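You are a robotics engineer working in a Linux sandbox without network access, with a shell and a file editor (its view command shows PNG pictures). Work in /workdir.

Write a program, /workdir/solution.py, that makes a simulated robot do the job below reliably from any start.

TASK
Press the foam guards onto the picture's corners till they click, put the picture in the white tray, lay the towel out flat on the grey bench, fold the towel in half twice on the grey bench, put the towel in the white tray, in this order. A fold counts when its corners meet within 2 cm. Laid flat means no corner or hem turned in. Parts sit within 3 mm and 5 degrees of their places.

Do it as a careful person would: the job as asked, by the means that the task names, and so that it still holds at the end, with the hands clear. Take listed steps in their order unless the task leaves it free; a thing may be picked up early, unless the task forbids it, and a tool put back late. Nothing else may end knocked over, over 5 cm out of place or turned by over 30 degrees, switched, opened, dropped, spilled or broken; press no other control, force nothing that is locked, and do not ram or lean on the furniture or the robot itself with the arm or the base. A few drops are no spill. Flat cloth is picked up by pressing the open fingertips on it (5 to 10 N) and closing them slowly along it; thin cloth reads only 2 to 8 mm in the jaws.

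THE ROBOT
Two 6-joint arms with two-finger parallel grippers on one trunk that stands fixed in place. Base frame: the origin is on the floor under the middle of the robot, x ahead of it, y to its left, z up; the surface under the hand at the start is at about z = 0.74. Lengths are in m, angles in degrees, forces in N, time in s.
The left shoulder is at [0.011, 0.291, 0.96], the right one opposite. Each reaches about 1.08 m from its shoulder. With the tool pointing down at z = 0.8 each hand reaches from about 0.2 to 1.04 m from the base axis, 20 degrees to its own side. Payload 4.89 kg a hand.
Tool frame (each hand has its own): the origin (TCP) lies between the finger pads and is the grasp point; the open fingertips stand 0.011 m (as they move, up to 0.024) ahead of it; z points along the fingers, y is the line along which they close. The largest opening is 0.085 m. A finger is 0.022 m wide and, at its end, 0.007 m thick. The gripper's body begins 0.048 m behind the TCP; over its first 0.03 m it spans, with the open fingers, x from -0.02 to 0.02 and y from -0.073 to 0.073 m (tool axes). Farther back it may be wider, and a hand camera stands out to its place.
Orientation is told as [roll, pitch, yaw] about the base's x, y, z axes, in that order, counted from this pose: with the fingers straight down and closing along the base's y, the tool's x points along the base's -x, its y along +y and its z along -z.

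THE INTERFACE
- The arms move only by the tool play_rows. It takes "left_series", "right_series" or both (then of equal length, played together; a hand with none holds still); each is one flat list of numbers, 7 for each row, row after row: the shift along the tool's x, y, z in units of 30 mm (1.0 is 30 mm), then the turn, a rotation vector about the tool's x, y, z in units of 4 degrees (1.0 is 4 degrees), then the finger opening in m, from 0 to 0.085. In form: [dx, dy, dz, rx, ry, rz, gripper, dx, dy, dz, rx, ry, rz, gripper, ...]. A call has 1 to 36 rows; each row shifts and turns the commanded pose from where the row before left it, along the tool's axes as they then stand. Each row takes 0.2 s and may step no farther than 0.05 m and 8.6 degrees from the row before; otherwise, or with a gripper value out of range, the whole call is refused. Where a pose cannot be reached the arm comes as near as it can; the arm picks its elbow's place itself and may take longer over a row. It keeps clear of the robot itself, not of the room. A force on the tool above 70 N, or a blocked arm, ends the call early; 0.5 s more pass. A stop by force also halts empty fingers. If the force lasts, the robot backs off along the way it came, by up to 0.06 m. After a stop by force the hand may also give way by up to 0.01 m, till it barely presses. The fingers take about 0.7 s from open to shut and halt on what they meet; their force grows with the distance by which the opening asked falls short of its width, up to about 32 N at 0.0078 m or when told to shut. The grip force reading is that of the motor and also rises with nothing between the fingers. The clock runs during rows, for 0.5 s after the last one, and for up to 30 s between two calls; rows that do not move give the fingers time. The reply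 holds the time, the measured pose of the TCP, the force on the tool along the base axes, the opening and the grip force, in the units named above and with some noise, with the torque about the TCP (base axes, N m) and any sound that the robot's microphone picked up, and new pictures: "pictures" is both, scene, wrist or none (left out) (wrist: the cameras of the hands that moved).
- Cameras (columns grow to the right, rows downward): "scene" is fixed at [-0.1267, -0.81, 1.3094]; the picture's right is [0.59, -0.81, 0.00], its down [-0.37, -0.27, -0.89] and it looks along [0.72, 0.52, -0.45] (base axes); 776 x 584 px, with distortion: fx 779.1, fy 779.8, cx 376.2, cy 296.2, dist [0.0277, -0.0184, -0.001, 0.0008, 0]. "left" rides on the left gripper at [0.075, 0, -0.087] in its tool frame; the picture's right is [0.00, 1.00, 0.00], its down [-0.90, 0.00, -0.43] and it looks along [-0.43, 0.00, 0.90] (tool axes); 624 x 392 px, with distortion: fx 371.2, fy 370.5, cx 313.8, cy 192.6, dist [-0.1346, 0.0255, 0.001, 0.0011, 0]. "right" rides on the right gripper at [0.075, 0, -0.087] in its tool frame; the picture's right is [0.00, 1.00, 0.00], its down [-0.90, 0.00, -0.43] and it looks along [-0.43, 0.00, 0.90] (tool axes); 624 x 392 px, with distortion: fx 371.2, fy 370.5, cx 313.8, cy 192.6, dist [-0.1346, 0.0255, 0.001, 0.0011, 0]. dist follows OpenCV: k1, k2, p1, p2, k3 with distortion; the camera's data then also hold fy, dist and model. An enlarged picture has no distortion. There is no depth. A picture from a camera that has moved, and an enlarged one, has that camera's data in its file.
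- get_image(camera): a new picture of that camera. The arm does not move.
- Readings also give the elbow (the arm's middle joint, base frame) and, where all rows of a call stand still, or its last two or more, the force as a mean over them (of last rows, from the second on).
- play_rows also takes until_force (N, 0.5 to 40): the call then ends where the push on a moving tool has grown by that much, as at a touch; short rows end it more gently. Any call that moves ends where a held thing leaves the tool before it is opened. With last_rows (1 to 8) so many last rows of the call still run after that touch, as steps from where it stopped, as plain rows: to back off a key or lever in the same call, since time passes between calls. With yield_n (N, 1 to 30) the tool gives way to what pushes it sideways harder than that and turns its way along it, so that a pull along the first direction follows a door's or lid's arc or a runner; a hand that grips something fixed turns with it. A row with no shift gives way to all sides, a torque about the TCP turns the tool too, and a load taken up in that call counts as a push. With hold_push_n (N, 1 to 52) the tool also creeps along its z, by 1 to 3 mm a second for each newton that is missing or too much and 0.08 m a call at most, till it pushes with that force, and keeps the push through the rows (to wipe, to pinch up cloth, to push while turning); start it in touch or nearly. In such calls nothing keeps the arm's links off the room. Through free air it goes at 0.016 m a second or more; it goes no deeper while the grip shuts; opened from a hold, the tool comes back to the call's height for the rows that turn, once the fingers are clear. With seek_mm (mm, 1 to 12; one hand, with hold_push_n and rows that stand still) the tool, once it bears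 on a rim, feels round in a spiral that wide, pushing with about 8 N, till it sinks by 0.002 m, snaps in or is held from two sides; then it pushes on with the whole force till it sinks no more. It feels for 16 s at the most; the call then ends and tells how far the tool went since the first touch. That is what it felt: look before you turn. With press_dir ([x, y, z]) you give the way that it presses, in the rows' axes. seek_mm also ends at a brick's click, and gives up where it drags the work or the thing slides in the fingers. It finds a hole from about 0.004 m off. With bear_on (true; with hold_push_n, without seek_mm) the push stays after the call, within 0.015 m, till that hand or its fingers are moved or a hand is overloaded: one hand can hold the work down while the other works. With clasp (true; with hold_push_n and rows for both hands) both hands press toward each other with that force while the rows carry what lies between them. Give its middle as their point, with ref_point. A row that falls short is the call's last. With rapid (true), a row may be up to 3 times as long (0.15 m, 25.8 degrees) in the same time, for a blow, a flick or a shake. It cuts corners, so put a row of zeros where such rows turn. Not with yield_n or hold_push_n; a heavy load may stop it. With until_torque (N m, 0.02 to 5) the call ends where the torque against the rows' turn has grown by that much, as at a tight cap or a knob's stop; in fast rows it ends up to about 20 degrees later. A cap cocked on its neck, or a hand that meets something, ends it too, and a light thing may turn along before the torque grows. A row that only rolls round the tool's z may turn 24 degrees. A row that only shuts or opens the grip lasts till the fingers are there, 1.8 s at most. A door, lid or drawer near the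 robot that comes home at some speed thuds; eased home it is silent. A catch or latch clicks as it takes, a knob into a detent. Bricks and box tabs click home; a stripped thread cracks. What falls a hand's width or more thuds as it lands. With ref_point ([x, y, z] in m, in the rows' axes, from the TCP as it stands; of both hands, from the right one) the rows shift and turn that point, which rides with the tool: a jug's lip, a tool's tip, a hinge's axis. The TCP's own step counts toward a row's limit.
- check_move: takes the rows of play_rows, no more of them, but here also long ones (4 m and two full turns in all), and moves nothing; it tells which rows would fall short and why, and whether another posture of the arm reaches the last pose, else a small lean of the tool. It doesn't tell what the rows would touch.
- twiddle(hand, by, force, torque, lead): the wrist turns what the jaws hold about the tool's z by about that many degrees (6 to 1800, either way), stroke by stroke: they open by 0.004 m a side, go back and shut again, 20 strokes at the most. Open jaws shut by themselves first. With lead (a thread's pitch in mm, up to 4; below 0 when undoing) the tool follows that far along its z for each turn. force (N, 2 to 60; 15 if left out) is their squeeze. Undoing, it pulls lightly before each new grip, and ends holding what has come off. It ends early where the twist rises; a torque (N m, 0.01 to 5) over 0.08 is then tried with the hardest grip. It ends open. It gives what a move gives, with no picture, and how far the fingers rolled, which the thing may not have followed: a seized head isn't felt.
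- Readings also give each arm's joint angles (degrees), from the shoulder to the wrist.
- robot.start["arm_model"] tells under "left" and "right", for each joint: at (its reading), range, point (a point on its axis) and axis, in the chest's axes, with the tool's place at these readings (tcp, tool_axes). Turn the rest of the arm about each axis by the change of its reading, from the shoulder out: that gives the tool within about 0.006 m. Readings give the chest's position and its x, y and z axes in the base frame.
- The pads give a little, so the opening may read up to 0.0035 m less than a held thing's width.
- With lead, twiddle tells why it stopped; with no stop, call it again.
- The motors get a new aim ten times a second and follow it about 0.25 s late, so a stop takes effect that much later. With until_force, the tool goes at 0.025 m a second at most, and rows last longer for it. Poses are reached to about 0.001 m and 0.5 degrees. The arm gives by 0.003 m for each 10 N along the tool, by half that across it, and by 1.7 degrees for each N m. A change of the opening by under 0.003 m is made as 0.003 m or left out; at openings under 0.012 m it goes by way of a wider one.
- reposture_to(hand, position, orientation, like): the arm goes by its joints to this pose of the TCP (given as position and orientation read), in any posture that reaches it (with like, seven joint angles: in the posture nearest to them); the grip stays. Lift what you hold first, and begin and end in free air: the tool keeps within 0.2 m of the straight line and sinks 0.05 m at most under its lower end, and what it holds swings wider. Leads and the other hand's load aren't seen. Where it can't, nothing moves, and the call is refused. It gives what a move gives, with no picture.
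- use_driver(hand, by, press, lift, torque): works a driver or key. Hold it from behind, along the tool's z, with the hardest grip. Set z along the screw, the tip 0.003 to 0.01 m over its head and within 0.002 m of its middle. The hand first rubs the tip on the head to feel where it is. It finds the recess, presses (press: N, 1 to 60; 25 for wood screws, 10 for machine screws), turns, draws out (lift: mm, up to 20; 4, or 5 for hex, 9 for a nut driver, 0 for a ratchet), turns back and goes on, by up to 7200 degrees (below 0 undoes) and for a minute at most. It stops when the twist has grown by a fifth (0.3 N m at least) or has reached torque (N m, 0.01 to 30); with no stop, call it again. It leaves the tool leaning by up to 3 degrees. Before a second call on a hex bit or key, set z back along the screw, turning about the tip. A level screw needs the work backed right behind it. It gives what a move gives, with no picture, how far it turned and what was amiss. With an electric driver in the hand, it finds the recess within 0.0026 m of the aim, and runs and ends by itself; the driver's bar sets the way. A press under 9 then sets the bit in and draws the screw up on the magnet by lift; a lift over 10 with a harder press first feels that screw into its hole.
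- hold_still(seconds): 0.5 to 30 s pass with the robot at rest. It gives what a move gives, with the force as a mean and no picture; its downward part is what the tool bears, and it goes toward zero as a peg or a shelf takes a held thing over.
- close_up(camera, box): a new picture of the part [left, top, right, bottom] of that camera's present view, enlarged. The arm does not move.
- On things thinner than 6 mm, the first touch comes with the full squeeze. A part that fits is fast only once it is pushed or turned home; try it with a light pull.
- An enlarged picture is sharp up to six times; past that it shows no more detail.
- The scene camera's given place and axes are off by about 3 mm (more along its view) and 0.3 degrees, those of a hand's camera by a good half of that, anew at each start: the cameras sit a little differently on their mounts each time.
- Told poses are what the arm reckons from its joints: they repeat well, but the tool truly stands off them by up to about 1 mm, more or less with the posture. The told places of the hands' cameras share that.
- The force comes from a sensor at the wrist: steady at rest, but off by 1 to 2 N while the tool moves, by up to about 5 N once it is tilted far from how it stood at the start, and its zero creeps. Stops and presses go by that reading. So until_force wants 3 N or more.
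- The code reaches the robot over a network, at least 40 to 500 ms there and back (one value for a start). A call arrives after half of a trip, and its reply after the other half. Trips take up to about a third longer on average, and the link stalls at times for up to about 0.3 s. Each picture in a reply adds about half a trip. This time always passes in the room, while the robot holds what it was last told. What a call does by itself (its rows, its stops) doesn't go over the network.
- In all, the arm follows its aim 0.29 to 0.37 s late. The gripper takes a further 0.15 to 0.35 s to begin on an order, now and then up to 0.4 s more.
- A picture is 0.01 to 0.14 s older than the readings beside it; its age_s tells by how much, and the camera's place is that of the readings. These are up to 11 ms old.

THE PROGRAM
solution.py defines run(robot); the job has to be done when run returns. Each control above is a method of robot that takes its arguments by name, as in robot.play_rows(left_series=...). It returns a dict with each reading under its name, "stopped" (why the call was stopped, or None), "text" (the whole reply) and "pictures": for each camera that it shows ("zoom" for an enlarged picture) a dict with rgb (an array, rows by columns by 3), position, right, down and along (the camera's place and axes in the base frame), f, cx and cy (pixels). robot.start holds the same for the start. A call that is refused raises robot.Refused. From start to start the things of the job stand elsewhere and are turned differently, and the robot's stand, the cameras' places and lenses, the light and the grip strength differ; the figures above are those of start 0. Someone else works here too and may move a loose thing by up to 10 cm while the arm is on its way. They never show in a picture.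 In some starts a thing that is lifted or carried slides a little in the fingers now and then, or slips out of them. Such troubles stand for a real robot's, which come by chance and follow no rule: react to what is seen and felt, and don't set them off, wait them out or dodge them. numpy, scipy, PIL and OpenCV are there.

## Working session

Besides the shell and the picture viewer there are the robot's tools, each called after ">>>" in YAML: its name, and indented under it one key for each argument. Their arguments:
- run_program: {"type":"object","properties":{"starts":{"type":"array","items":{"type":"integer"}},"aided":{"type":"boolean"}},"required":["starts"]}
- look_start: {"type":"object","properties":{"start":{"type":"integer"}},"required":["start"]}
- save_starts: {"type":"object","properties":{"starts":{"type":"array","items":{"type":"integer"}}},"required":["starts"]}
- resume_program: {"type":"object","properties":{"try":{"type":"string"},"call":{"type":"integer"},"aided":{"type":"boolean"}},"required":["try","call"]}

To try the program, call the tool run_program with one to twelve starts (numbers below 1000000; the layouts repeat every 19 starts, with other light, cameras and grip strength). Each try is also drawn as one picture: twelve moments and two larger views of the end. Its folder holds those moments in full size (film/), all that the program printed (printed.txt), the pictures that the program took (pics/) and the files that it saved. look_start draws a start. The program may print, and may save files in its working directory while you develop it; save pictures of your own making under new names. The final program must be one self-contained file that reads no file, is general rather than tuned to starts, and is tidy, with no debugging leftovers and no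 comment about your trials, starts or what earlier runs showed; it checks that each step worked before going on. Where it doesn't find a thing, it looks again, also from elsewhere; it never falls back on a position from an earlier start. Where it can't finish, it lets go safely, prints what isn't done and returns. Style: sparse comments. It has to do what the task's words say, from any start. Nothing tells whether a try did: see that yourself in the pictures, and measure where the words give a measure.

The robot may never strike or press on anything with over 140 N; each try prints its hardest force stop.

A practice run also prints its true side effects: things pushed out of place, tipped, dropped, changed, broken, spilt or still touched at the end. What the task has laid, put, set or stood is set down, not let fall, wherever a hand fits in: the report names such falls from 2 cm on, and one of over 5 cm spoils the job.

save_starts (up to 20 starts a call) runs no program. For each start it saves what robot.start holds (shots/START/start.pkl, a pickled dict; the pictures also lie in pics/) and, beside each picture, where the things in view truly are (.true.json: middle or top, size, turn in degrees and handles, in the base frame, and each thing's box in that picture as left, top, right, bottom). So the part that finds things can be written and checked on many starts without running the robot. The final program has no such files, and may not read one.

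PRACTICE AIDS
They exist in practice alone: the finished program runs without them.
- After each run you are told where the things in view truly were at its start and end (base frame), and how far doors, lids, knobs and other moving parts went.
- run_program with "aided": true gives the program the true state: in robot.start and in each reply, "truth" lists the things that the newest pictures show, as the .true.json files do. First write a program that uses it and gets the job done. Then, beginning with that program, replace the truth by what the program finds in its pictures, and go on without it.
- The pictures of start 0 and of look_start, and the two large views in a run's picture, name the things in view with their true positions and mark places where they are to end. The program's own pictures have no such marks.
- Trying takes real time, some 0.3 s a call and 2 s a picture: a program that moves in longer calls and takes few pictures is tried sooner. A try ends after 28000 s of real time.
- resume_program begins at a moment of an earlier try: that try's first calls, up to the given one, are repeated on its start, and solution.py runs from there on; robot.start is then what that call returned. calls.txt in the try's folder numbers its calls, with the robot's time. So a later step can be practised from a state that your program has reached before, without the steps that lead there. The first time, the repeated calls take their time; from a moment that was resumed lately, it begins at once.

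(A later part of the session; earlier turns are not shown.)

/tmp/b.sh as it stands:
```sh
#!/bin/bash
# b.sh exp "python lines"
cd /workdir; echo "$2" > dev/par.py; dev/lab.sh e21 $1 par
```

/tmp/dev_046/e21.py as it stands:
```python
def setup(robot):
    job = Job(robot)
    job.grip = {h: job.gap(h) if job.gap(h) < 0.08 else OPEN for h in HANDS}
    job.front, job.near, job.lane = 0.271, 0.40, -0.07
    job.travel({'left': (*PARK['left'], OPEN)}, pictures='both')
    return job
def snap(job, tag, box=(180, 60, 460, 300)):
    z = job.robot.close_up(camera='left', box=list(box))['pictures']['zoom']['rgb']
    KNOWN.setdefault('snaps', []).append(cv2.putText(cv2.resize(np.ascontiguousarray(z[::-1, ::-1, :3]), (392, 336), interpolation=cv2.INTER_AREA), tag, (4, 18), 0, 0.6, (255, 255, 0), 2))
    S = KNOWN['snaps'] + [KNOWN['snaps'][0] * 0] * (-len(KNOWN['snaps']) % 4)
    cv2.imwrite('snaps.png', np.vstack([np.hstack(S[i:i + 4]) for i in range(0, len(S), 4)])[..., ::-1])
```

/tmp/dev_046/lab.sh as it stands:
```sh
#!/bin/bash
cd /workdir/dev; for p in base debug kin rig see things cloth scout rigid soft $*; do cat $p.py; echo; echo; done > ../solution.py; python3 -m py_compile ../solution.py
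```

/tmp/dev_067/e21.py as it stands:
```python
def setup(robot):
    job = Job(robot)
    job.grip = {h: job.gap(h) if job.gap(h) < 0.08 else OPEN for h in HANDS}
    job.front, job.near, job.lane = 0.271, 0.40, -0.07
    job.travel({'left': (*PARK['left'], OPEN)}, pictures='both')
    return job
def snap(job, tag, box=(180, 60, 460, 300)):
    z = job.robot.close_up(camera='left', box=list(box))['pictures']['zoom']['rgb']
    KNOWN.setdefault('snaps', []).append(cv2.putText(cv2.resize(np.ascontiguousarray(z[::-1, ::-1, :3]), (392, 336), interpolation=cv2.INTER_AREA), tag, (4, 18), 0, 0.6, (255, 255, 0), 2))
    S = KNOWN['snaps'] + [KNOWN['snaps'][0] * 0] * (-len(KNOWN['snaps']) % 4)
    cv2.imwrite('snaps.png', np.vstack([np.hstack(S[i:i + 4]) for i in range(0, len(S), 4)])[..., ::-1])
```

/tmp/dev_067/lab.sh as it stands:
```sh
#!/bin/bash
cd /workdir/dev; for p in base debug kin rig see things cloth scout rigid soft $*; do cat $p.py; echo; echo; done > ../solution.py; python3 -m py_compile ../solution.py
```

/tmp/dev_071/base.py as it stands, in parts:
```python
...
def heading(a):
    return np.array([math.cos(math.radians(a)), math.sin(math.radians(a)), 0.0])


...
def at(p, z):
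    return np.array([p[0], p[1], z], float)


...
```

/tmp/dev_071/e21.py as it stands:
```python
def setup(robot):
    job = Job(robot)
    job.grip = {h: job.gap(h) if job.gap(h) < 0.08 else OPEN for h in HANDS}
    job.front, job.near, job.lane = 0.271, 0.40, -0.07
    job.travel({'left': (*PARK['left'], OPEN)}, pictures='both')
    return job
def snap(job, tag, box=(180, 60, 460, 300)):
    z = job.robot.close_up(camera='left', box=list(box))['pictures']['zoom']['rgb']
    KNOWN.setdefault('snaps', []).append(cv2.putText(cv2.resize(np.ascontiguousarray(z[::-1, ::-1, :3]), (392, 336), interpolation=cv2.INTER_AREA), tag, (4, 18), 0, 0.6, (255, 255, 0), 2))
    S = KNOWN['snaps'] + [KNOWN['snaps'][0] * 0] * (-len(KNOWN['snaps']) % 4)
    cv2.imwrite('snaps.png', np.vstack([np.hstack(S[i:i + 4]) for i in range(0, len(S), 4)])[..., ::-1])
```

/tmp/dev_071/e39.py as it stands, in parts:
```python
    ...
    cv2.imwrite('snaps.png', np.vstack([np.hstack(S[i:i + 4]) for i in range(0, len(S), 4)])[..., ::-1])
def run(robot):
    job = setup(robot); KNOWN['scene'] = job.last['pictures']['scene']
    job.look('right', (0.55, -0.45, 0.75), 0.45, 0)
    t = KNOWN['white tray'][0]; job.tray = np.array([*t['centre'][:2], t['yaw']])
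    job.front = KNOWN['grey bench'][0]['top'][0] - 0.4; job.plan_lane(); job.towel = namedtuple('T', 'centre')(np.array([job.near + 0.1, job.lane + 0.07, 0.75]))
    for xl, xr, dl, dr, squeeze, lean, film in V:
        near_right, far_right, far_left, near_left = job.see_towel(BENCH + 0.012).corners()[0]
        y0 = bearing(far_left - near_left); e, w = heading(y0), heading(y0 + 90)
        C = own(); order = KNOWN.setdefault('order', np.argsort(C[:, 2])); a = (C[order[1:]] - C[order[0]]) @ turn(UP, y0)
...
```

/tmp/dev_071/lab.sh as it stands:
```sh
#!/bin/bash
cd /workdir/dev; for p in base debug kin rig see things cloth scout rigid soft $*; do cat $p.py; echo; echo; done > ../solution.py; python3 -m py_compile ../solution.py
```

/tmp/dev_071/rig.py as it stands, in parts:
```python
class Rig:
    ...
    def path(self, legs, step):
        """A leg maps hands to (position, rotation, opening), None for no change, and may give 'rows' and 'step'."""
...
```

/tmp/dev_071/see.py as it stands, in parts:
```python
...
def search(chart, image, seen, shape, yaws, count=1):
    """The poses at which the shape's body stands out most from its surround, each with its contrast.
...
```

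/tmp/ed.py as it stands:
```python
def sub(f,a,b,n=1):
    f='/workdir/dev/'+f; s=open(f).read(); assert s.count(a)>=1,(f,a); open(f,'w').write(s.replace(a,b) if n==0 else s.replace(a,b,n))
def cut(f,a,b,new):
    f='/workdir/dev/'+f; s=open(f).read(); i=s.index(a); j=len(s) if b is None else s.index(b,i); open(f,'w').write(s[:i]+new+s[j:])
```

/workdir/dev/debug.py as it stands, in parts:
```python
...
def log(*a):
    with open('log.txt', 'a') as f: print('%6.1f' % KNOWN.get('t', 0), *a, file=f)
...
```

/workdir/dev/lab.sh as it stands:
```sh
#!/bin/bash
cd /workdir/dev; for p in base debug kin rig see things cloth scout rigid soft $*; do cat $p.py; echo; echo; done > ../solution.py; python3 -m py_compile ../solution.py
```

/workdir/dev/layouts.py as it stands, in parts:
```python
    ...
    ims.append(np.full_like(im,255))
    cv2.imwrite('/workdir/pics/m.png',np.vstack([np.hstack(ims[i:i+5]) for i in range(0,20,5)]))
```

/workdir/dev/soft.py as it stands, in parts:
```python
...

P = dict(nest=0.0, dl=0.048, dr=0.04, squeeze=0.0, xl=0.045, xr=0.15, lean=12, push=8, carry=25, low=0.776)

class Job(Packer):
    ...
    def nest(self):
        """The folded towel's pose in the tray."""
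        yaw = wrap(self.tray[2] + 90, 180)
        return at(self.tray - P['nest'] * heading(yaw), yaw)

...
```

```bash
cd /workdir; cat runs/074_start33/log.txt | cut -c1-250; python3 - <<'E'
s=open('/workdir/dev/e39.py').read(); s=s[:s.index('def run(')]
open('/workdir/dev/e21.py','a').write('\n'+s)
E
/tmp/b.sh e42 "P.update()"
```

```text
 375.4 START {'nest': 0.0, 'dl': 0.048, 'dr': 0.04, 'squeeze': 0.0, 'xl': 0.045, 'xr': 0.15, 'lean': 12, 'push': 8, 'carry': 25, 'low': 0.776} SPREAD 9 [[-2, 0], [-1, 9], [1, 2]] [[-10, -140], [206, -139], [206, 4], [-2, 11]]
 379.9 carry plan (0.0, 0.0, (0, 0))
 391.9 scoop [(0.0135, 0.7472), (0.0124, 0.7457)]
 394.3    gripped [0.0135, 0.0124] [5, 5] L1 [-87, 42] 3 [[-7, 6, 9], [-5, 11, 12], [-7, 8, 41]] tip [-57, 21]
```

>>> resume_program:
  try: "073_start33"
  call: 115
  aided: true

```text
start 33: the program ran to its end; ended at 423 s after 22 calls; force stops 0; side effects: none; picture: runs/075_start33/film.png
truly, at the start (base frame, m): corner guard middle [0.509, 0.252, 0.763], turned -81.0 degrees; corner guard middle [0.584, 0.263, 0.763], turned -81.0 degrees; corner guard middle [0.525, 0.153, 0.763], turned -81.0 degrees; corner guard middle [0.6, 0.165, 0.763], turned -81.0 degrees; picture middle [0.718, 0.234, 0.764], turned -81.0 degrees; white tray top [0.473, -0.414, 0.744], turned -62.0 degrees; towel middle [0.461, -0.009, 0.761], its own corners [[0.4, -0.034, 0.743], [0.51, -0.11, 0.743], [0.515, 0.109, 0.776], [0.309, 0.013, 0.744]], 30% lying open; grey bench top [0.67, -0.12, 0.74], turned -90.0 degrees; picture board middle [0.641, 0.222, 0.749], turned -81.0 degrees; white tray middle [0.473, -0.414, 0.767], turned -62.0 degrees
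truly, at the end (base frame, m): corner guard middle [0.508, -0.339, 0.763], turned -153.0 degrees; corner guard middle [0.552, -0.422, 0.763], turned 117.0 degrees; corner guard middle [0.39, -0.401, 0.763], turned -62.0 degrees; corner guard middle [0.434, -0.484, 0.763], turned 28.0 degrees; picture middle [0.471, -0.411, 0.754], turned -152.0 degrees; white tray top [0.473, -0.414, 0.744], turned -62.0 degrees; towel middle [0.471, -0.415, 0.781], its own corners [[0.352, -0.394, 0.796], [0.356, -0.403, 0.788], [0.37, -0.418, 0.775], [0.357, -0.397, 0.808]], 24% lying open; grey bench top [0.67, -0.12, 0.74], turned -90.0 degrees; white tray middle [0.473, -0.414, 0.767], turned -62.0 degrees; picture board middle [0.471, 0.328, 0.749], turned -81.0 degrees; orange t-shirt middle [0.671, -0.721, 0.772], its own corners (two of the hem, then the upper outer ends) [[0.586, -0.735, 0.742], [0.663, -0.717, 0.741], [0.719, -0.819, 0.741], [0.614, -0.647, 0.741]], the middle of its top edge [0.761, -0.749, 0.742], 20% lying open
```

```bash
cd /workdir; cat runs/075_start33/log.txt | cut -c1-250
```

```text
 375.4 START {'nest': 0.0, 'dl': 0.048, 'dr': 0.04, 'squeeze': 0.0, 'xl': 0.045, 'xr': 0.15, 'lean': 12, 'push': 8, 'carry': 25, 'low': 0.776} SPREAD 9 [[-2, 0], [-1, 9], [1, 2]] [[-11, -140], [206, -140], [205, 5], [-2, 10]]
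 379.8 carry plan (0.0, 0.0, (0, 0))
 392.2 scoop [(0.0135, 0.7474), (0.0119, 0.7456)]
 394.5    gripped [0.0135, 0.0119] [6, 6] L1 [-87, 41] 3 [[-7, 5, 9], [-5, 12, 13], [-7, 8, 41]] tip [-56, 20]
 405.1    over [0.0124, 0.0111] [0, -1] L1 [-90, 35] 111 [[-5, 7, 10], [-2, 13, 15], [-2, 5, 48]] tip [-55, 20]
 409.4    set [0.0124, 0.0111] [5, 6] L1 [-89, 40] 35 [[-6, 8, 7], [-3, 13, 12], [-2, 8, 43]] tip [-56, 25]
 414.8    left [0.0443, 0.0451] [0, -1] L1 [-93, 42] 35 [[-5, 20, 13], [-5, 30, 21], [-2, 25, 33]] tip [-56, 65]
 422.8 BOXED SPREAD 30 [[-5, 20], [-5, 30], [-2, 25]] c [-93, 42] [[1.0, -2.0, 5.0], [-2.0, 1.0, 5.0]] open 0.24 top 0.813
```

View /workdir/runs/075_start33/snaps.png

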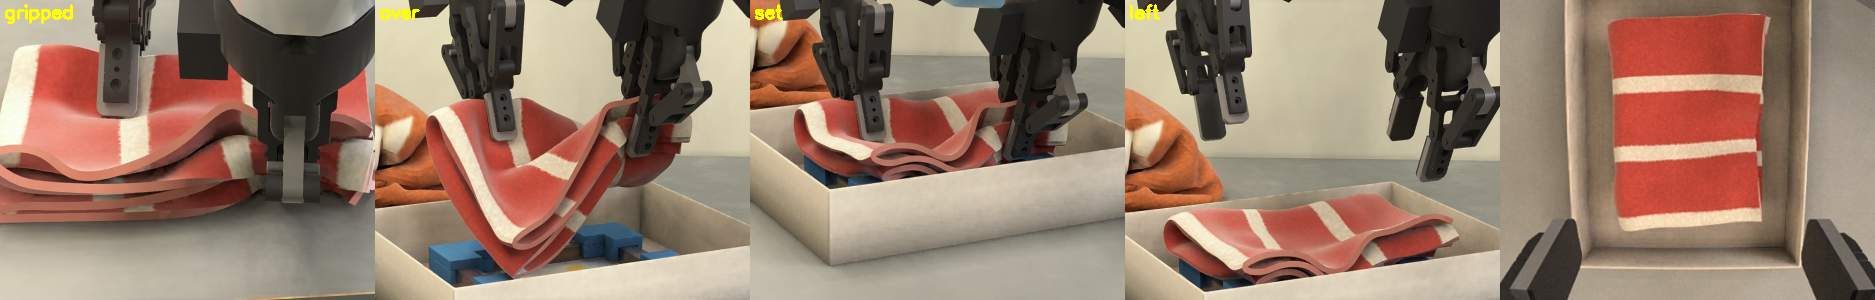

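```bash
cd /workdir; python3 - <<'E'
exec(open('/tmp/ed.py').read())
sub('soft.py',"return at(self.tray - P['nest'] * heading(yaw), yaw)","return at(self.tray - P['nest'] * heading(yaw) + P['y'] * heading(yaw + 90), yaw)")
sub('soft.py',"P = dict(nest=0.0,","P = dict(nest=0.0, y=0.0,")
E
/tmp/b.sh e42 "P.update(y=0.04)"
```

```text
(no output)
```

>>> resume_program:
  try: "073_start33"
  call: 115
  aided: true

```text
start 33: the program ran to its end; ended at 421 s after 22 calls; force stops 0; side effects: none; picture: runs/076_start33/film.png
truly, at the start (base frame, m): corner guard middle [0.509, 0.252, 0.763], turned -81.0 degrees; corner guard middle [0.584, 0.263, 0.763], turned -81.0 degrees; corner guard middle [0.525, 0.153, 0.763], turned -81.0 degrees; corner guard middle [0.6, 0.165, 0.763], turned -81.0 degrees; picture middle [0.718, 0.234, 0.764], turned -81.0 degrees; white tray top [0.473, -0.414, 0.744], turned -62.0 degrees; towel middle [0.461, -0.009, 0.761], its own corners [[0.4, -0.034, 0.743], [0.51, -0.11, 0.743], [0.515, 0.109, 0.776], [0.309, 0.013, 0.744]], 30% lying open; grey bench top [0.67, -0.12, 0.74], turned -90.0 degrees; picture board middle [0.641, 0.222, 0.749], turned -81.0 degrees; white tray middle [0.473, -0.414, 0.767], turned -62.0 degrees
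truly, at the end (base frame, m): corner guard middle [0.517, -0.342, 0.763], turned -161.0 degrees; corner guard middle [0.549, -0.43, 0.763], turned 109.0 degrees; corner guard middle [0.423, -0.475, 0.763], turned 20.0 degrees; picture middle [0.47, -0.409, 0.754], turned -160.0 degrees; white tray top [0.456, -0.397, 0.744], turned -66.0 degrees; towel middle [0.453, -0.381, 0.779], its own corners [[0.332, -0.353, 0.775], [0.338, -0.362, 0.77], [0.342, -0.364, 0.766], [0.336, -0.358, 0.788]], 24% lying open; grey bench top [0.67, -0.12, 0.74], turned -90.0 degrees; white tray middle [0.456, -0.397, 0.767], turned -66.0 degrees; picture board middle [0.471, 0.328, 0.749], turned -81.0 degrees; orange t-shirt middle [0.671, -0.721, 0.772], its own corners (two of the hem, then the upper outer ends) [[0.586, -0.735, 0.742], [0.663, -0.717, 0.741], [0.719, -0.819, 0.741], [0.614, -0.647, 0.741]], the middle of its top edge [0.761, -0.749, 0.742], 20% lying open
```

```bash
/tmp/b.sh e42 "P.update(y=0.03, xl=0.07, xr=0.135, dl=0.044)"
```

```text
(no output)
```

>>> resume_program:
  try: "073_start33"
  call: 115
  aided: true

```text
start 33: the program ran to its end; ended at 421 s after 22 calls; force stops 0; side effects: none; picture: runs/077_start33/film.png
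truly, at the start (base frame, m): corner guard middle [0.509, 0.252, 0.763], turned -81.0 degrees; corner guard middle [0.584, 0.263, 0.763], turned -81.0 degrees; corner guard middle [0.525, 0.153, 0.763], turned -81.0 degrees; corner guard middle [0.6, 0.165, 0.763], turned -81.0 degrees; picture middle [0.718, 0.234, 0.764], turned -81.0 degrees; white tray top [0.473, -0.414, 0.744], turned -62.0 degrees; towel middle [0.461, -0.009, 0.761], its own corners [[0.4, -0.034, 0.743], [0.51, -0.11, 0.743], [0.515, 0.109, 0.776], [0.309, 0.013, 0.744]], 30% lying open; grey bench top [0.67, -0.12, 0.74], turned -90.0 degrees; picture board middle [0.641, 0.222, 0.749], turned -81.0 degrees; white tray middle [0.473, -0.414, 0.767], turned -62.0 degrees
truly, at the end (base frame, m): corner guard middle [0.499, -0.325, 0.763], turned -154.0 degrees; corner guard middle [0.541, -0.409, 0.763], turned 116.0 degrees; corner guard middle [0.422, -0.469, 0.763], turned 27.0 degrees; picture middle [0.461, -0.397, 0.754], turned -153.0 degrees; white tray top [0.462, -0.399, 0.744], turned -63.0 degrees; towel middle [0.449, -0.377, 0.78], its own corners [[0.328, -0.359, 0.785], [0.335, -0.361, 0.777], [0.347, -0.371, 0.775], [0.333, -0.365, 0.794]], 24% lying open; grey bench top [0.67, -0.12, 0.74], turned -90.0 degrees; white tray middle [0.462, -0.399, 0.767], turned -63.0 degrees; picture board middle [0.471, 0.328, 0.749], turned -81.0 degrees; orange t-shirt middle [0.671, -0.721, 0.772], its own corners (two of the hem, then the upper outer ends) [[0.586, -0.735, 0.742], [0.663, -0.717, 0.741], [0.719, -0.819, 0.741], [0.614, -0.647, 0.741]], the middle of its top edge [0.761, -0.749, 0.742], 20% lying open
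```

```bash
cd /workdir; cat > /tmp/s.py <<'E'
import sys,glob,cv2,numpy as np
ims=[]
for r in sys.argv[1:]:
    d=glob.glob('/workdir/runs/%s_*'%r)[0]
    for l in open(d+'/log.txt'):
        if not any(k in l for k in('carry plan',)): print(r,l.rstrip()[:200] if 'START' not in l else l[l.index('SPREAD'):].rstrip()[:60])
    im=cv2.imread(d+'/snaps.png')
    if im is not None: ims.append(im)
w=max(i.shape[1] for i in ims)
cv2.imwrite('/workdir/pics/m.png',np.vstack([np.pad(i,((0,0),(0,w-i.shape[1]),(0,0))) for i in ims]))
E
python3 /tmp/s.py 076 077
```

```text
076 SPREAD 9 [[-2, 0], [-1, 9], [1, 2]] [[-10, -140], [206, -140
076  391.2 scoop [(0.0135, 0.7477), (0.0124, 0.7457)]
076  393.5    gripped [0.0135, 0.0124] [5, 5] L1 [-86, 42] 3 [[-8, 5, 9], [-7, 11, 14], [-8, 7, 40]] tip [-56, 21]
076  403.2    over [0.0124, 0.0111] [0, -1] L1 [-94, 36] 110 [[-4, 8, 12], [-2, 15, 18], [-2, 8, 49]] tip [-58, 23]
076  407.5    set [0.0127, 0.0111] [9, 2] L1 [-90, 43] 34 [[-4, 7, 11], [-2, 13, 18], [-2, 8, 45]] tip [-56, 26]
076  412.9    left [0.0448, 0.0451] [0, -2] L1 [-92, 63] 26 [[-3, 4, 4], [-4, 14, 9], [-2, 8, 22]] tip [-56, 67]
076  420.6 BOXED SPREAD 15 [[-3, 4], [-4, 14], [-2, 8]] c [-92, 63] [[0.0, -0.0, 8.0], [-1.0, -0.0, 1.0]] open 0.24 top 0.800
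077 SPREAD 9 [[-2, 0], [-1, 9], [1, 2]] [[-10, -140], [206, -139
077  391.6 scoop [(0.0116, 0.7464), (0.0119, 0.7455)]
077  393.9    gripped [0.0116, 0.0119] [7, 7] L1 [-79, 59] 6 [[-10, 3, 3], [-5, 11, 7], [-12, 1, 29]] tip [-31, 25]
077  403.6    over [0.0105, 0.0108] [1, -1] L1 [-92, 39] 94 [[3, 19, 8], [10, 29, 21], [-5, 12, 56]] tip [-33, 26]
077  407.9    set [0.0108, 0.0108] [8, 0] L1 [-90, 46] 35 [[2, 16, 0], [4, 22, 5], [-3, 11, 38]] tip [-31, 28]
077  413.3    left [0.0448, 0.0448] [0, -2] L1 [-91, 65] 35 [[-6, 14, 2], [-11, 20, 10], [-10, 12, 19]] tip [-32, 71]
077  421.0 BOXED SPREAD 22 [[-6, 14], [-11, 20], [-10, 12]] c [-91, 65] [[0.0, -0.0, 8.0], [-0.0, 0.0, 0.0]] open 0.24 top 0.806
```

View /workdir/pics/m.png

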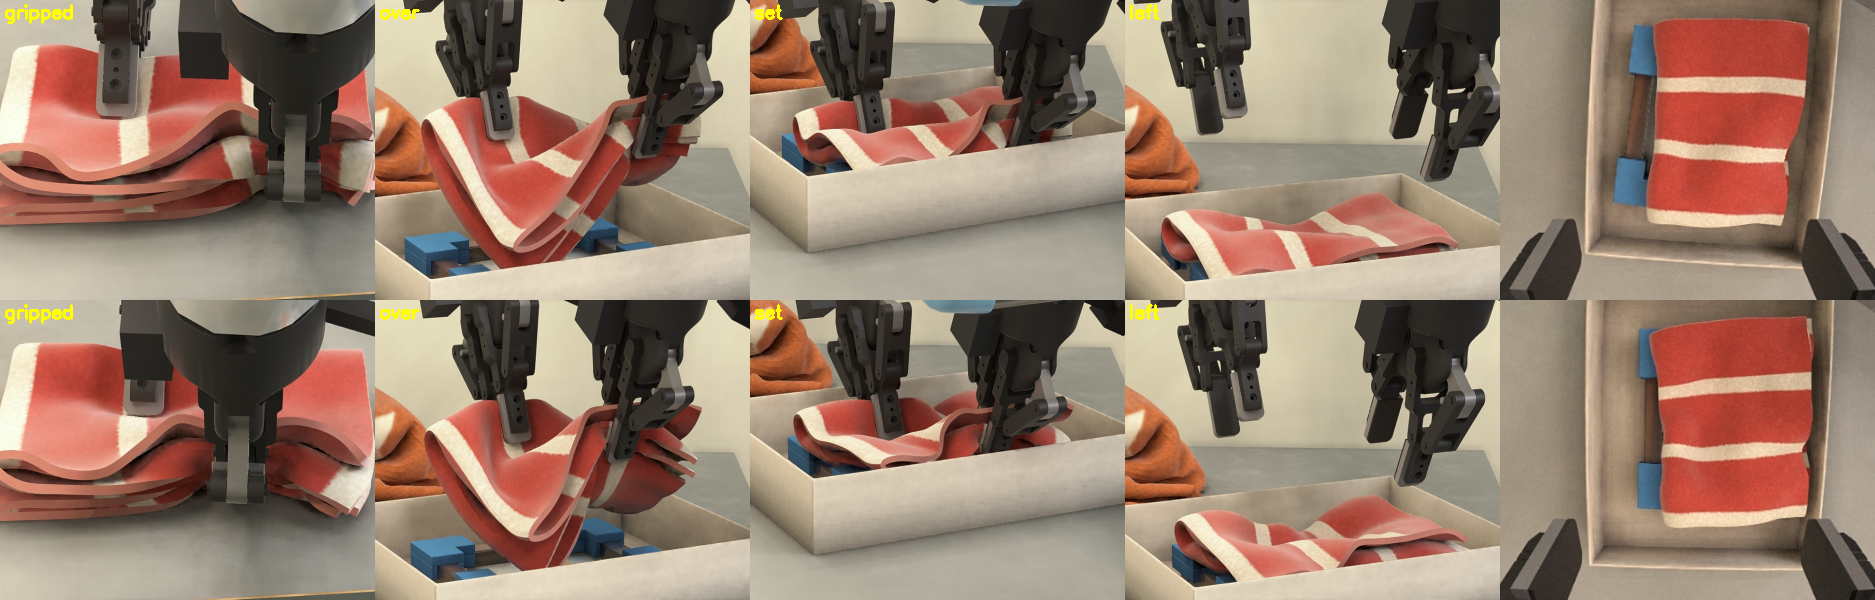

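```bash
cd /workdir; grep -n "def berth" -A8 /tmp/dev_067/rigid.py; grep -n "START\|set down\|boxed" runs/067_start25/log.txt | head; grep -n "" runs/073_start33/calls.txt | sed -n '100,118p' | cut -c1-150; grep -h "set down\|carried" runs/073*/log.txt | cut -c1-150
```

```text
325:    def berth(self, grip, offset):
326-        """The picture's pose that far toward the tray's near end, with the gripped bar toward the tray's middle."""
327-        inward = 180 + wrap(self.tray[2] + 90, 180)
328-        return at(at(self.tray, 0) + offset * heading(inward), inward + (90 if grip < 2 else -90))
329-
330-    def box_picture(self):
331-        """Sets the picture down clear of the walls and slides it to the near end, which leaves the towel room to unroll."""
332-        h = 'right'
333-        for _ in range(4):
40: 287.9 set down 6.9 [ 0.4 -0.1 -2.1]
41: 298.2 boxed (1.0 -1.0 -0.1) [{'centre': [0.419, -0.477, 0.754], 'yaw': 90.0, 'tilt': 0, 'foot_top_z': [0.744, 0.764]}]
100:100 320.9 s play_rows
101:101 322.4 s play_rows
102:102 326.9 s play_rows
103:103 330.5 s play_rows
104:104 333.6 s play_rows
105:105 334.6 s play_rows
106:106 337.5 s play_rows
107:107 339.4 s play_rows
108:108 345.6 s play_rows
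109:109 347.1 s play_rows
110:110 352.2 s play_rows
111:111 355.0 s play_rows
112:112 357.5 s play_rows
113:113 358.6 s play_rows
114:114 362.1 s play_rows
115:115 365.5 s play_rows
116:116 369.8 s play_rows
117:117 374.9 s play_rows
118:118 376.3 s play_rows
 233.2 carried 0.0179 [ 0.3  0.4 -2.5] [{'centre': [0.611, -0.452, 0.849], 'yaw': 17.0, 'tilt': 0, 'foot_top_z': [0.839, 0.86]}]
 243.7 set down 0.8 [-1.   0.  -1.8]
 251.1 carried 0.018 [-0.5 -0.3 -2.9] [{'centre': [0.518, -0.661, 0.841], 'yaw': -3.0, 'tilt': 2, 'foot_top_z': [0.827, 0.855]}]
 264.2 set down 6.3 [-0.8 -0.3 -1.7]
 235.6 carried 0.0181 [-0.1 -0.2 -2.8] [{'centre': [0.468, -0.412, 0.849], 'yaw': -152.0, 'tilt': 1, 'foot_top_z': [0.838, 0.86]}]
 245.8 set down 0.3 [ 0.2 -0.3 -2.2]
 216.3 carried 0.0 [0.5 1.  0. ] [{'centre': [0.607, 0.245, 0.769], 'yaw': -164.0, 'tilt': 0, 'foot_top_z': [0.759, 0.779]}]
 256.6 carried 0.0178 [ 0.8  0.6 -2.7] [{'centre': [0.564, -0.541, 0.852], 'yaw': 176.0, 'tilt': 1, 'foot_top_z': [0.84, 0.863]}]
 267.2 set down -4.0 [-0.1  0.6 -1.8]
 234.2 carried 0.0181 [-0.8 -0.2 -1.7] [{'centre': [0.457, -0.546, 0.846], 'yaw': 178.0, 'tilt': 1, 'foot_top_z': [0.835, 0.858]}]
 245.1 set down 0.3 [-1.  -0.9 -1.1]
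 264.6 carried 0.0179 [ 0.3  0.2 -2.8] [{'centre': [0.462, -0.511, 0.847], 'yaw': 8.0, 'tilt': 1, 'foot_top_z': [0.836, 0.858]}]
 275.4 set down 0.3 [-0.7 -0.4 -2.9]
 270.4 carried 0.018 [ 0.5  0.2 -2.4] [{'centre': [0.548, -0.603, 0.848], 'yaw': -178.0, 'tilt': 0, 'foot_top_z': [0.837, 0.858]}]
 281.7 set down 0.9 [ 0.8 -0.4 -1. ]
 261.8 carried 0.0 [-0.1  0.2 -0.5] [{'centre': [0.539, 0.263, 0.768], 'yaw': 132.0, 'tilt': 3, 'foot_top_z': [0.754, 0.781]}]
 310.2 carried 0.018 [-0.3  0.1 -2.6] [{'centre': [0.509, -0.531, 0.852], 'yaw': -13.0, 'tilt': 2, 'foot_top_z': [0.84, 0.864]}]
 321.3 set down -4.0 [-0.7 -0.3 -0.7]
 277.2 carried 0.0178 [ 0.6  0.2 -1.8] [{'centre': [0.382, -0.573, 0.848], 'yaw': 6.0, 'tilt': 0, 'foot_top_z': [0.838, 0.859]}]
 288.1 set down 0.4 [ 0.   0.2 -1.9]
 263.0 carried 0.0179 [ 0.1  0.9 -3.6] [{'centre': [0.476, -0.545, 0.853], 'yaw': -158.0, 'tilt': 0, 'foot_top_z': [0.843, 0.864]}]
 274.0 set down 0.6 [ 0.5  0.  -2.3]
```

```bash
cd /workdir; cut -c1-230 runs/073_start20/log.txt | head -70
```

```text
   5.8 survey 4 front 0.319 [{'yaw': -90.0, 'centre': [0.72, -0.22, 0.74]}] (-1.1 1.8 0.8) (0.8 -0.7 0.4) (0.0 -3.0 0.1)
   5.8 uncover 324 [ 0.548 -0.114  0.75 ] [-0.54 -0.84  0.  ] [[462, -181], [546, -265], [542, -44], [358, -145]]
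  33.9 pinch [(0.0061, [-3, 70], 2)]
  47.3 uncovered [[447, -197], [555, -278], [576, -66], [361, -139]] open 0.29 top 0.805
  75.8 mount left 13 [0.6 0.6 2.3 1.  2.1 0.2] rms 0.18 ['(0.1 0.1 -0.1)', '(-0.2 -1.7 1.2)', '(0.9 -0.6 0.1)', '(0.1 -1.0 0.3)']
  78.2 frame (1.0 -0.1 0.2) loose 4
  86.1 guard [0.76, 0.26, 0.03] (0.7 -0.4 0.2)
  93.3  grip 0.0308 17.8 [ 0.1 -0.6  0.3] inhand [0, 0, -1] over -0.1
  97.4  over 2 0.0477 agree 1.00 0.67 over -0.1 inhand [1, 0, -2] (0.9 1.7 0.6) seat [1, 0] [-1, 0]
 101.2  in 1.9 [ 0.  -0.1  1.1] ('true', [0, -1], 11)
 106.7   ! 25 the left tool went since the first touch: [-0.0002, 0.0038, -0.0063] | stopped in row 3 (left hand): it sank and bears again, or is held from two sides; the commanded pose is now the measured one
 106.7  seek 8.5 [-0.1 -0.2  2. ] ('true', [0, 1], 4)
 115.7   ! 29 heard: snap
 115.7  press -0.4 True [-7.7  2.5 34.4]
 119.2 frame (1.6 -0.0 -0.1) loose 3
 123.1 guard [0.81, 0.34, 0.19] (0.2 0.1 0.1)
 130.7  grip 0.0308 16.5 [ 0.3 -0.2 -0.7] inhand [0, -7, 0] over 0.8
 136.0  over 1 0.0709 agree 0.20 0.80 over 0.8 inhand [2, 3, -10] (2.0 -3.8 1.5) seat [2, 0] [1, 0]
 138.9   ! 37 stopped in row 5 (left hand): the held thing left the tool; the commanded pose is now the measured one
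 147.3 frame (0.5 -0.0 0.1) loose 2
 155.2 guard [0.84, 0.08, 0.04] (0.8 0.2 0.2)
 162.6  grip 0.0308 16.5 [-0.3 -0.1  2.7] inhand [0, 0, 1] over -0.0
 170.1  over 0 0.0477 agree 0.96 0.67 over -0.0 inhand [-1, -1, -2] (-0.1 -0.8 0.2) seat [1, 0] [1, 1]
 174.0  in 2.9 [ 0.  -1.2  1.2] ('true', [1, 0], 10)
 178.0   ! 48 the left tool went since the first touch: [0.0007, 0.0003, -0.0063] | stopped in row 3 (left hand): it sank and bears again, or is held from two sides; the commanded pose is now the measured one
 178.0  seek 9.2 [ 0.3 -1.3  2.1] ('true', [1, 0], 3)
 187.1   ! 52 heard: snap
 187.1  press -0.7 True [-6.   4.3 35.6]
 190.8 frame (0.5 -0.3 0.2) loose 1
 198.1 guard [0.82, 0.07, -0.22] (0.4 -0.6 0.2)
 206.4  grip 0.0308 18.5 [-0.1 -1.   2.3] inhand [-1, 0, 1] over 0.9
 216.9 frame (0.8 0.1 0.2) loose 1
 221.0 guard [0.85, 0.22, -0.09] (0.4 -0.3 -0.4)
 228.7  grip 0.0312 15.7 [ 0.3 -1.   0.5] inhand [-3, 1, 0] over 0.2
 236.8  over 3 0.0471 agree 1.00 0.69 over 0.2 inhand [-3, 0, -2] (-0.3 -1.1 -0.2) seat [1, 0] [1, -2]
 240.4  in 2.0 [ 0.5 -1.1  2. ] ('true', [2, 1], 11)
 245.6   ! 70 the left tool went since the first touch: [-0.0026, -0.0009, -0.0063] | stopped in row 3 (left hand): it sank and bears again, or is held from two sides; the commanded pose is now the measured one
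 245.6  seek 8.7 [ 0.6 -1.1  0.2] ('true', [0, 0], 4)
 254.3   ! 74 heard: snap
 254.3  press -0.5 True [-7.6  4.2 34.7]
 260.7 frame (0.9 -0.5 0.4) loose 1
 264.9 guard [0.61, 0.21, 0.1] (1.3 -3.4 -0.3)
 271.8  grip 0.0304 18.8 [0.2 0.  3.5] inhand [5, -1, -5] over 1.1
 276.1  over 1 0.0471 agree 0.49 0.70 over 1.1 inhand [5, 0, -8] (6.4 -4.5 -0.6) seat [1, 0] [1, 0]
 280.0  in 8.5 [ 0.1 -0.9 -0.5] ('true', [-5, 5], 11)
 288.4  press 9.1 False [ 4.5 -1.5 34.9]
 296.9 frame (0.8 0.2 0.5) loose 1
 301.8 guard [0.04, 0.23, 0.26] (-1.6 -2.1 0.6)
 307.2 frame (0.7 -0.1 0.6) loose 1
 314.1 guard [0.06, 0.15, 0.49] (-3.0 -0.9 0.8)
 321.4   ! 98 stopped in row 6 (left hand): the held thing left the tool; the commanded pose is now the measured one
 321.4  grip 0.0264 0.1 [ 1.2 -1.1  2.7] inhand [-2, 9, 12] over 6.9
 329.1 frame (1.4 0.1 0.5) loose 1
 333.8 guard [0.12, 0.01, 0.45] (-1.9 -1.0 1.0)
 341.0  grip 0.0279 5.8 [ 0.2 -0.2 12.3] inhand [-1, 9, 11] over 5.6
 349.3 frame (1.5 -0.2 0.5) loose 1
 354.0 guard [-0.22, 0.05, 0.42] (-1.7 -1.2 0.4)
 360.9  grip 0.0293 12.8 [ 1.5 -2.4  9.8] inhand [-2, 7, 11] over 4.9
 362.6   ! 113 stopped in row 4 (left hand): the held thing left the tool; the commanded pose is now the measured one
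 365.3 FAIL not all guards clicked on
```

```bash
cd /workdir; cut -c1-230 runs/073_start48/log.txt | head -60
```

```text
   4.9 survey 4 front 0.367 [{'yaw': -90.0, 'centre': [0.77, -0.22, 0.74]}] (-3.2 2.1 -0.2) (-2.2 1.2 -0.0) (-3.4 0.6 0.1)
   4.9 uncover 375 [ 0.561 -0.093  0.75 ] [-0.83 -0.55  0.  ] [[511, -185], [604, -258], [573, -34], [416, -162]]
  29.5 pinch [(0.0058, [5, 47], 2)]
  42.1 uncovered [[516, -199], [611, -262], [513, -49], [410, -163]] open 0.27 top 0.801
  42.1 uncover 194 [ 0.569 -0.104  0.75 ] [-0.75 -0.66  0.  ] [[516, -199], [611, -262], [513, -49], [410, -163]]
  56.6 pinch [(0.0108, [-32, 48], 2)]
  69.3 uncovered [[516, -204], [617, -257], [522, -92], [402, -171]] open 0.25 top 0.801
  98.1 mount left 16 [-0.9  1.   1.3 -0.9 -1.5 -0.2] rms 0.21 ['(-1.0 -0.1 0.6)', '(-0.7 0.2 0.7)', '(-1.0 -0.2 0.4)', '(-1.3 0.5 0.1)']
 100.2 frame (-0.7 -0.3 0.2) loose 4
 105.6 guard [0.86, 0.57, 0.49] (-0.6 -0.2 0.2)
 112.8  grip 0.0313 15.6 [-1.3 -0.4  3.1] inhand [1, 0, 0] over 0.3
 116.7  over 2 0.0475 agree 0.85 0.89 over 0.3 inhand [0, 0, 1] (-0.6 0.4 -1.2) seat [-1, 0] [0, 0]
 119.9  in 1.2 [-0.9  0.   0.3] ('true', [0, 0], 9)
 138.1   ! 35 the left tool went since the first touch: [-0.0021, -0.001, -0.0003]
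 138.1  seek 9.7 [ 0.3 -3.9  8.2] ('true', [-1, 1], 1)
 146.2   ! 39 heard: snap
 146.2  press -1.2 True [-8.3  3.1 34.5]
 156.5 frame (-1.7 0.7 0.4) loose 3
 159.6 guard [0.89, 0.34, 0.15] (-0.9 0.1 0.3)
 166.2  grip 0.0313 15.3 [-1.1  0.1  4.5] inhand [0, 0, 2] over 1.7
 171.3  over 1 0.0475 agree 0.69 0.83 over 1.7 inhand [0, 0, 3] (-2.2 -0.5 0.2) seat [-2, 1] [-3, 0]
 174.3  in 0.9 [-0.8 -0.2  0.1] ('true', [0, 1], 9)
 192.4   ! 50 the left tool went since the first touch: [-0.0045, 0.0016, 0.0001]
 192.4  seek 9.9 [-2.9  4.5  7.6] ('true', [0, 0], 0)
 200.5   ! 54 heard: snap
 200.5  press -1.4 True [-8.5  4.1 35.9]
 205.5 frame (-1.5 0.5 -0.3) loose 2
 208.4 guard [0.87, 0.17, 0.1] (-0.8 -0.9 0.5)
 214.8  grip 0.0313 15.5 [-1.2  0.1  5. ] inhand [0, 1, 2] over 1.9
 222.1  over 0 0.0475 agree 0.78 0.68 over 1.9 inhand [-1, 0, 2] (-1.5 0.4 0.4) seat [-2, 0] [-1, 1]
 225.4  in 1.5 [ 0.4 -0.7  0.4] ('true', [0, -1], 9)
 243.5   ! 64 the left tool went since the first touch: [-0.0001, -0.002, -0.0001]
 243.5  seek 10.1 [-12.1   5.   11.8] ('true', [1, -1], 0)
 251.8   ! 68 heard: snap
 251.8  press -1.6 True [-10.2   3.1  34.6]
 254.9 frame (-1.7 0.1 -0.4) loose 1
 259.8 guard [0.86, 0.41, 0.25] (0.2 -0.3 -0.2)
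 267.2  grip 0.0313 14.8 [-0.9 -0.6  3.9] inhand [1, 8, 1] over 1.3
 272.3  over 3 0.0493 agree 0.35 0.73 over 1.3 inhand [1, -6, 0] (3.4 3.2 0.9) seat [-2, -1] [-2, 1]
 274.6   ! 76 stopped in row 4 (left hand): the held thing left the tool; the commanded pose is now the measured one
 316.6 FAIL no loose guard was found
```

```bash
cd /workdir; for d in runs/06[0-9]_* runs/07[0-3]_*; do [ -f $d/log.txt ] && grep -h "  grip \| over [0-9] " $d/log.txt | awk -v d=$(basename $d) '{print d, $0}'; done > /tmp/g.txt; wc -l /tmp/g.txt; python3 - <<'E'
import re
L=open('/tmp/g.txt').read().splitlines()
n=0
for a,b in zip(L,L[1:]+['']):
    if ' grip ' in a:
        n+=1
        ih=eval(re.search(r'inhand (\[.*?\])',a).group(1)); g=a.split()[3]
        if ' over ' in b and ' grip ' not in b:
            og=float(b.split()[4]); ih2=eval(re.search(r'inhand (\[.*?\])',b).group(1)); ag=b.split()[6]
        else: og=ih2=ag=None
        if abs(ih[1])>2 or og is None or abs(og-0.0475)>0.001 or max(map(abs,ih2))>3: print(a.split()[0],a.split()[1],g,a.split()[4],ih,og,ih2,ag)
print(n)
E
ls runs/073_start48/pics | tail -30 | tr '\n' ' '
```

```text
312 /tmp/g.txt
060_start1 113.4 0.0299 18.9 [-1, 1, 0] 0.0476 [-1, 0, 6] 0.52
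060_start1 156.9 0.0303 19.0 [0, 0, 3] 0.0476 [0, 0, 4] 0.65
060_start1 198.3 0.0323 12.2 [-1, 0, 2] None None None
060_start10 98.8 0.0304 18.5 [-1, 7, 0] 0.06 [1, 0, 0] 0.67
060_start10 212.9 0.0304 17.5 [-5, 0, 0] 0.0477 [-5, 0, 1] 0.81
060_start12 190.0 0.0307 15.0 [-3, 0, 1] None None None
060_start13 143.8 0.0314 16.9 [1, -8, 2] 0.0445 [1, -3, 3] 0.70
060_start17 168.7 0.0308 16.7 [2, 8, 1] 0.0461 [1, 2, 2] 0.60
060_start9 77.3 0.0308 16.5 [-5, 0, -2] 0.0468 [-5, 0, -5] 0.84
067_start17 169.9 0.0312 15.2 [-2, 0, 4] None None None
067_start24 81.1 0.0308 16.2 [-1, 4, 1] 0.0476 [0, 0, 2] 0.74
067_start25 114.2 0.0304 18.7 [-6, 0, 0] 0.0477 [-5, 0, -2] 0.84
067_start26 84.7 0.0269 0.0 [-4, 68, 0] None None None
067_start26 173.2 0.0314 14.2 [-3, 0, 1] None None None
067_start26 192.3 0.0317 14.4 [-3, 0, 1] 0.0477 [-2, 0, 4] 0.57
067_start27 147.5 0.0315 13.9 [-2, 0, 1] 0.0473 [-1, 0, 4] 0.56
067_start37 80.3 0.0339 8.0 [-1, -1, 1] None None None
073_start20 130.7 0.0308 16.5 [0, -7, 0] 0.0709 [2, 3, -10] 0.20
073_start20 206.4 0.0308 18.5 [-1, 0, 1] None None None
073_start20 271.8 0.0304 18.8 [5, -1, -5] 0.0471 [5, 0, -8] 0.49
073_start20 321.4 0.0264 0.1 [-2, 9, 12] None None None
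073_start20 341.0 0.0279 5.8 [-1, 9, 11] None None None
073_start20 360.9 0.0293 12.8 [-2, 7, 11] None None None
073_start22 85.7 0.0308 18.2 [-5, 0, 0] 0.0476 [-5, -1, -3] 0.67
073_start40 114.5 0.0329 13.0 [0, 0, 3] 0.0474 [-2, 0, 5] 0.67
073_start45 172.1 0.0316 14.0 [-1, 0, 2] None None None
073_start46 84.7 0.0312 15.8 [3, 0, 2] 0.0476 [4, 0, 2] 0.65
073_start46 117.7 0.0308 16.8 [3, 0, 0] 0.0476 [4, 0, -1] 0.69
073_start46 161.1 0.0312 15.4 [0, 0, 2] 0.0472 [0, 1, 5] 0.56
073_start48 267.2 0.0313 14.8 [1, 8, 1] 0.0493 [1, -6, 0] 0.35
073_start49 183.9 0.0318 13.6 [-4, 0, 4] 0.0473 [-4, 0, 4] 0.70
073_start54 187.8 0.0313 16.5 [-3, 1, 0] 0.0476 [-5, 0, 1] 0.53
156
076_left.json 076_left.png 078_left.json 078_left.png 082_left.json 082_left.png 093_left.json 093_left.png 094_left.json 094_left.png 099_left.json 099_left.png 104_left.json 104_left.png 105_left.json 105_left.png 106_left.json 106_left.png 108_left.json 108_left.png 108_right.json 108_right.png 109_left.json 109_left.png 111_left.json 111_left.png 111_right.json 111_right.png 111_scene.json 111_scene.png 
```

```bash
cd /workdir; ls runs/073_start48/pics | grep png | tr '\n' ' '; sed -n '68,84p' runs/073_start48/calls.txt; python3 - <<'E'
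import sys,cv2,glob; sys.path.insert(0,'/tmp')
import numpy as np
F=sorted(glob.glob('/workdir/runs/073_start48/pics/*_left.png'))
k=[i for i,f in enumerate(F) if '076_' in f][0]
ims=[]
for f in F[k-3:k+6]:
    im=cv2.imread(f); cv2.putText(im,f[-12:],(4,18),0,0.6,(0,255,255),2); ims.append(im)
cv2.imwrite('/workdir/pics/m.png',np.vstack([np.hstack(ims[i:i+3]) for i in range(0,9,3)]))
E
```

```text
000_left.png 000_right.png 000_scene.png 001_left.png 001_right.png 002_left.png 002_right.png 014_left.png 014_right.png 027_left.png 027_right.png 029_left.png 029_right.png 031_left.png 033_left.png 036_left.png 037_left.png 039_left.png 040_left.png 046_left.png 060_left.png 061_left.png 066_left.png 076_left.png 078_left.png 082_left.png 093_left.png 094_left.png 099_left.png 104_left.png 105_left.png 106_left.png 108_left.png 108_right.png 109_left.png 111_left.png 111_right.png 111_scene.png 68 251.8 s play_rows
69 253.0 s play_rows
70 254.9 s play_rows
71 259.8 s play_rows
72 261.1 s play_rows
73 262.6 s play_rows
74 267.2 s play_rows
75 272.3 s play_rows
76 274.6 s play_rows
77 275.9 s play_rows
78 278.3 s play_rows
79 280.3 s play_rows
80 282.9 s play_rows
81 291.8 s play_rows
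82 304.7 s play_rows
83 316.6 s play_rows
84 327.3 s play_rows
```

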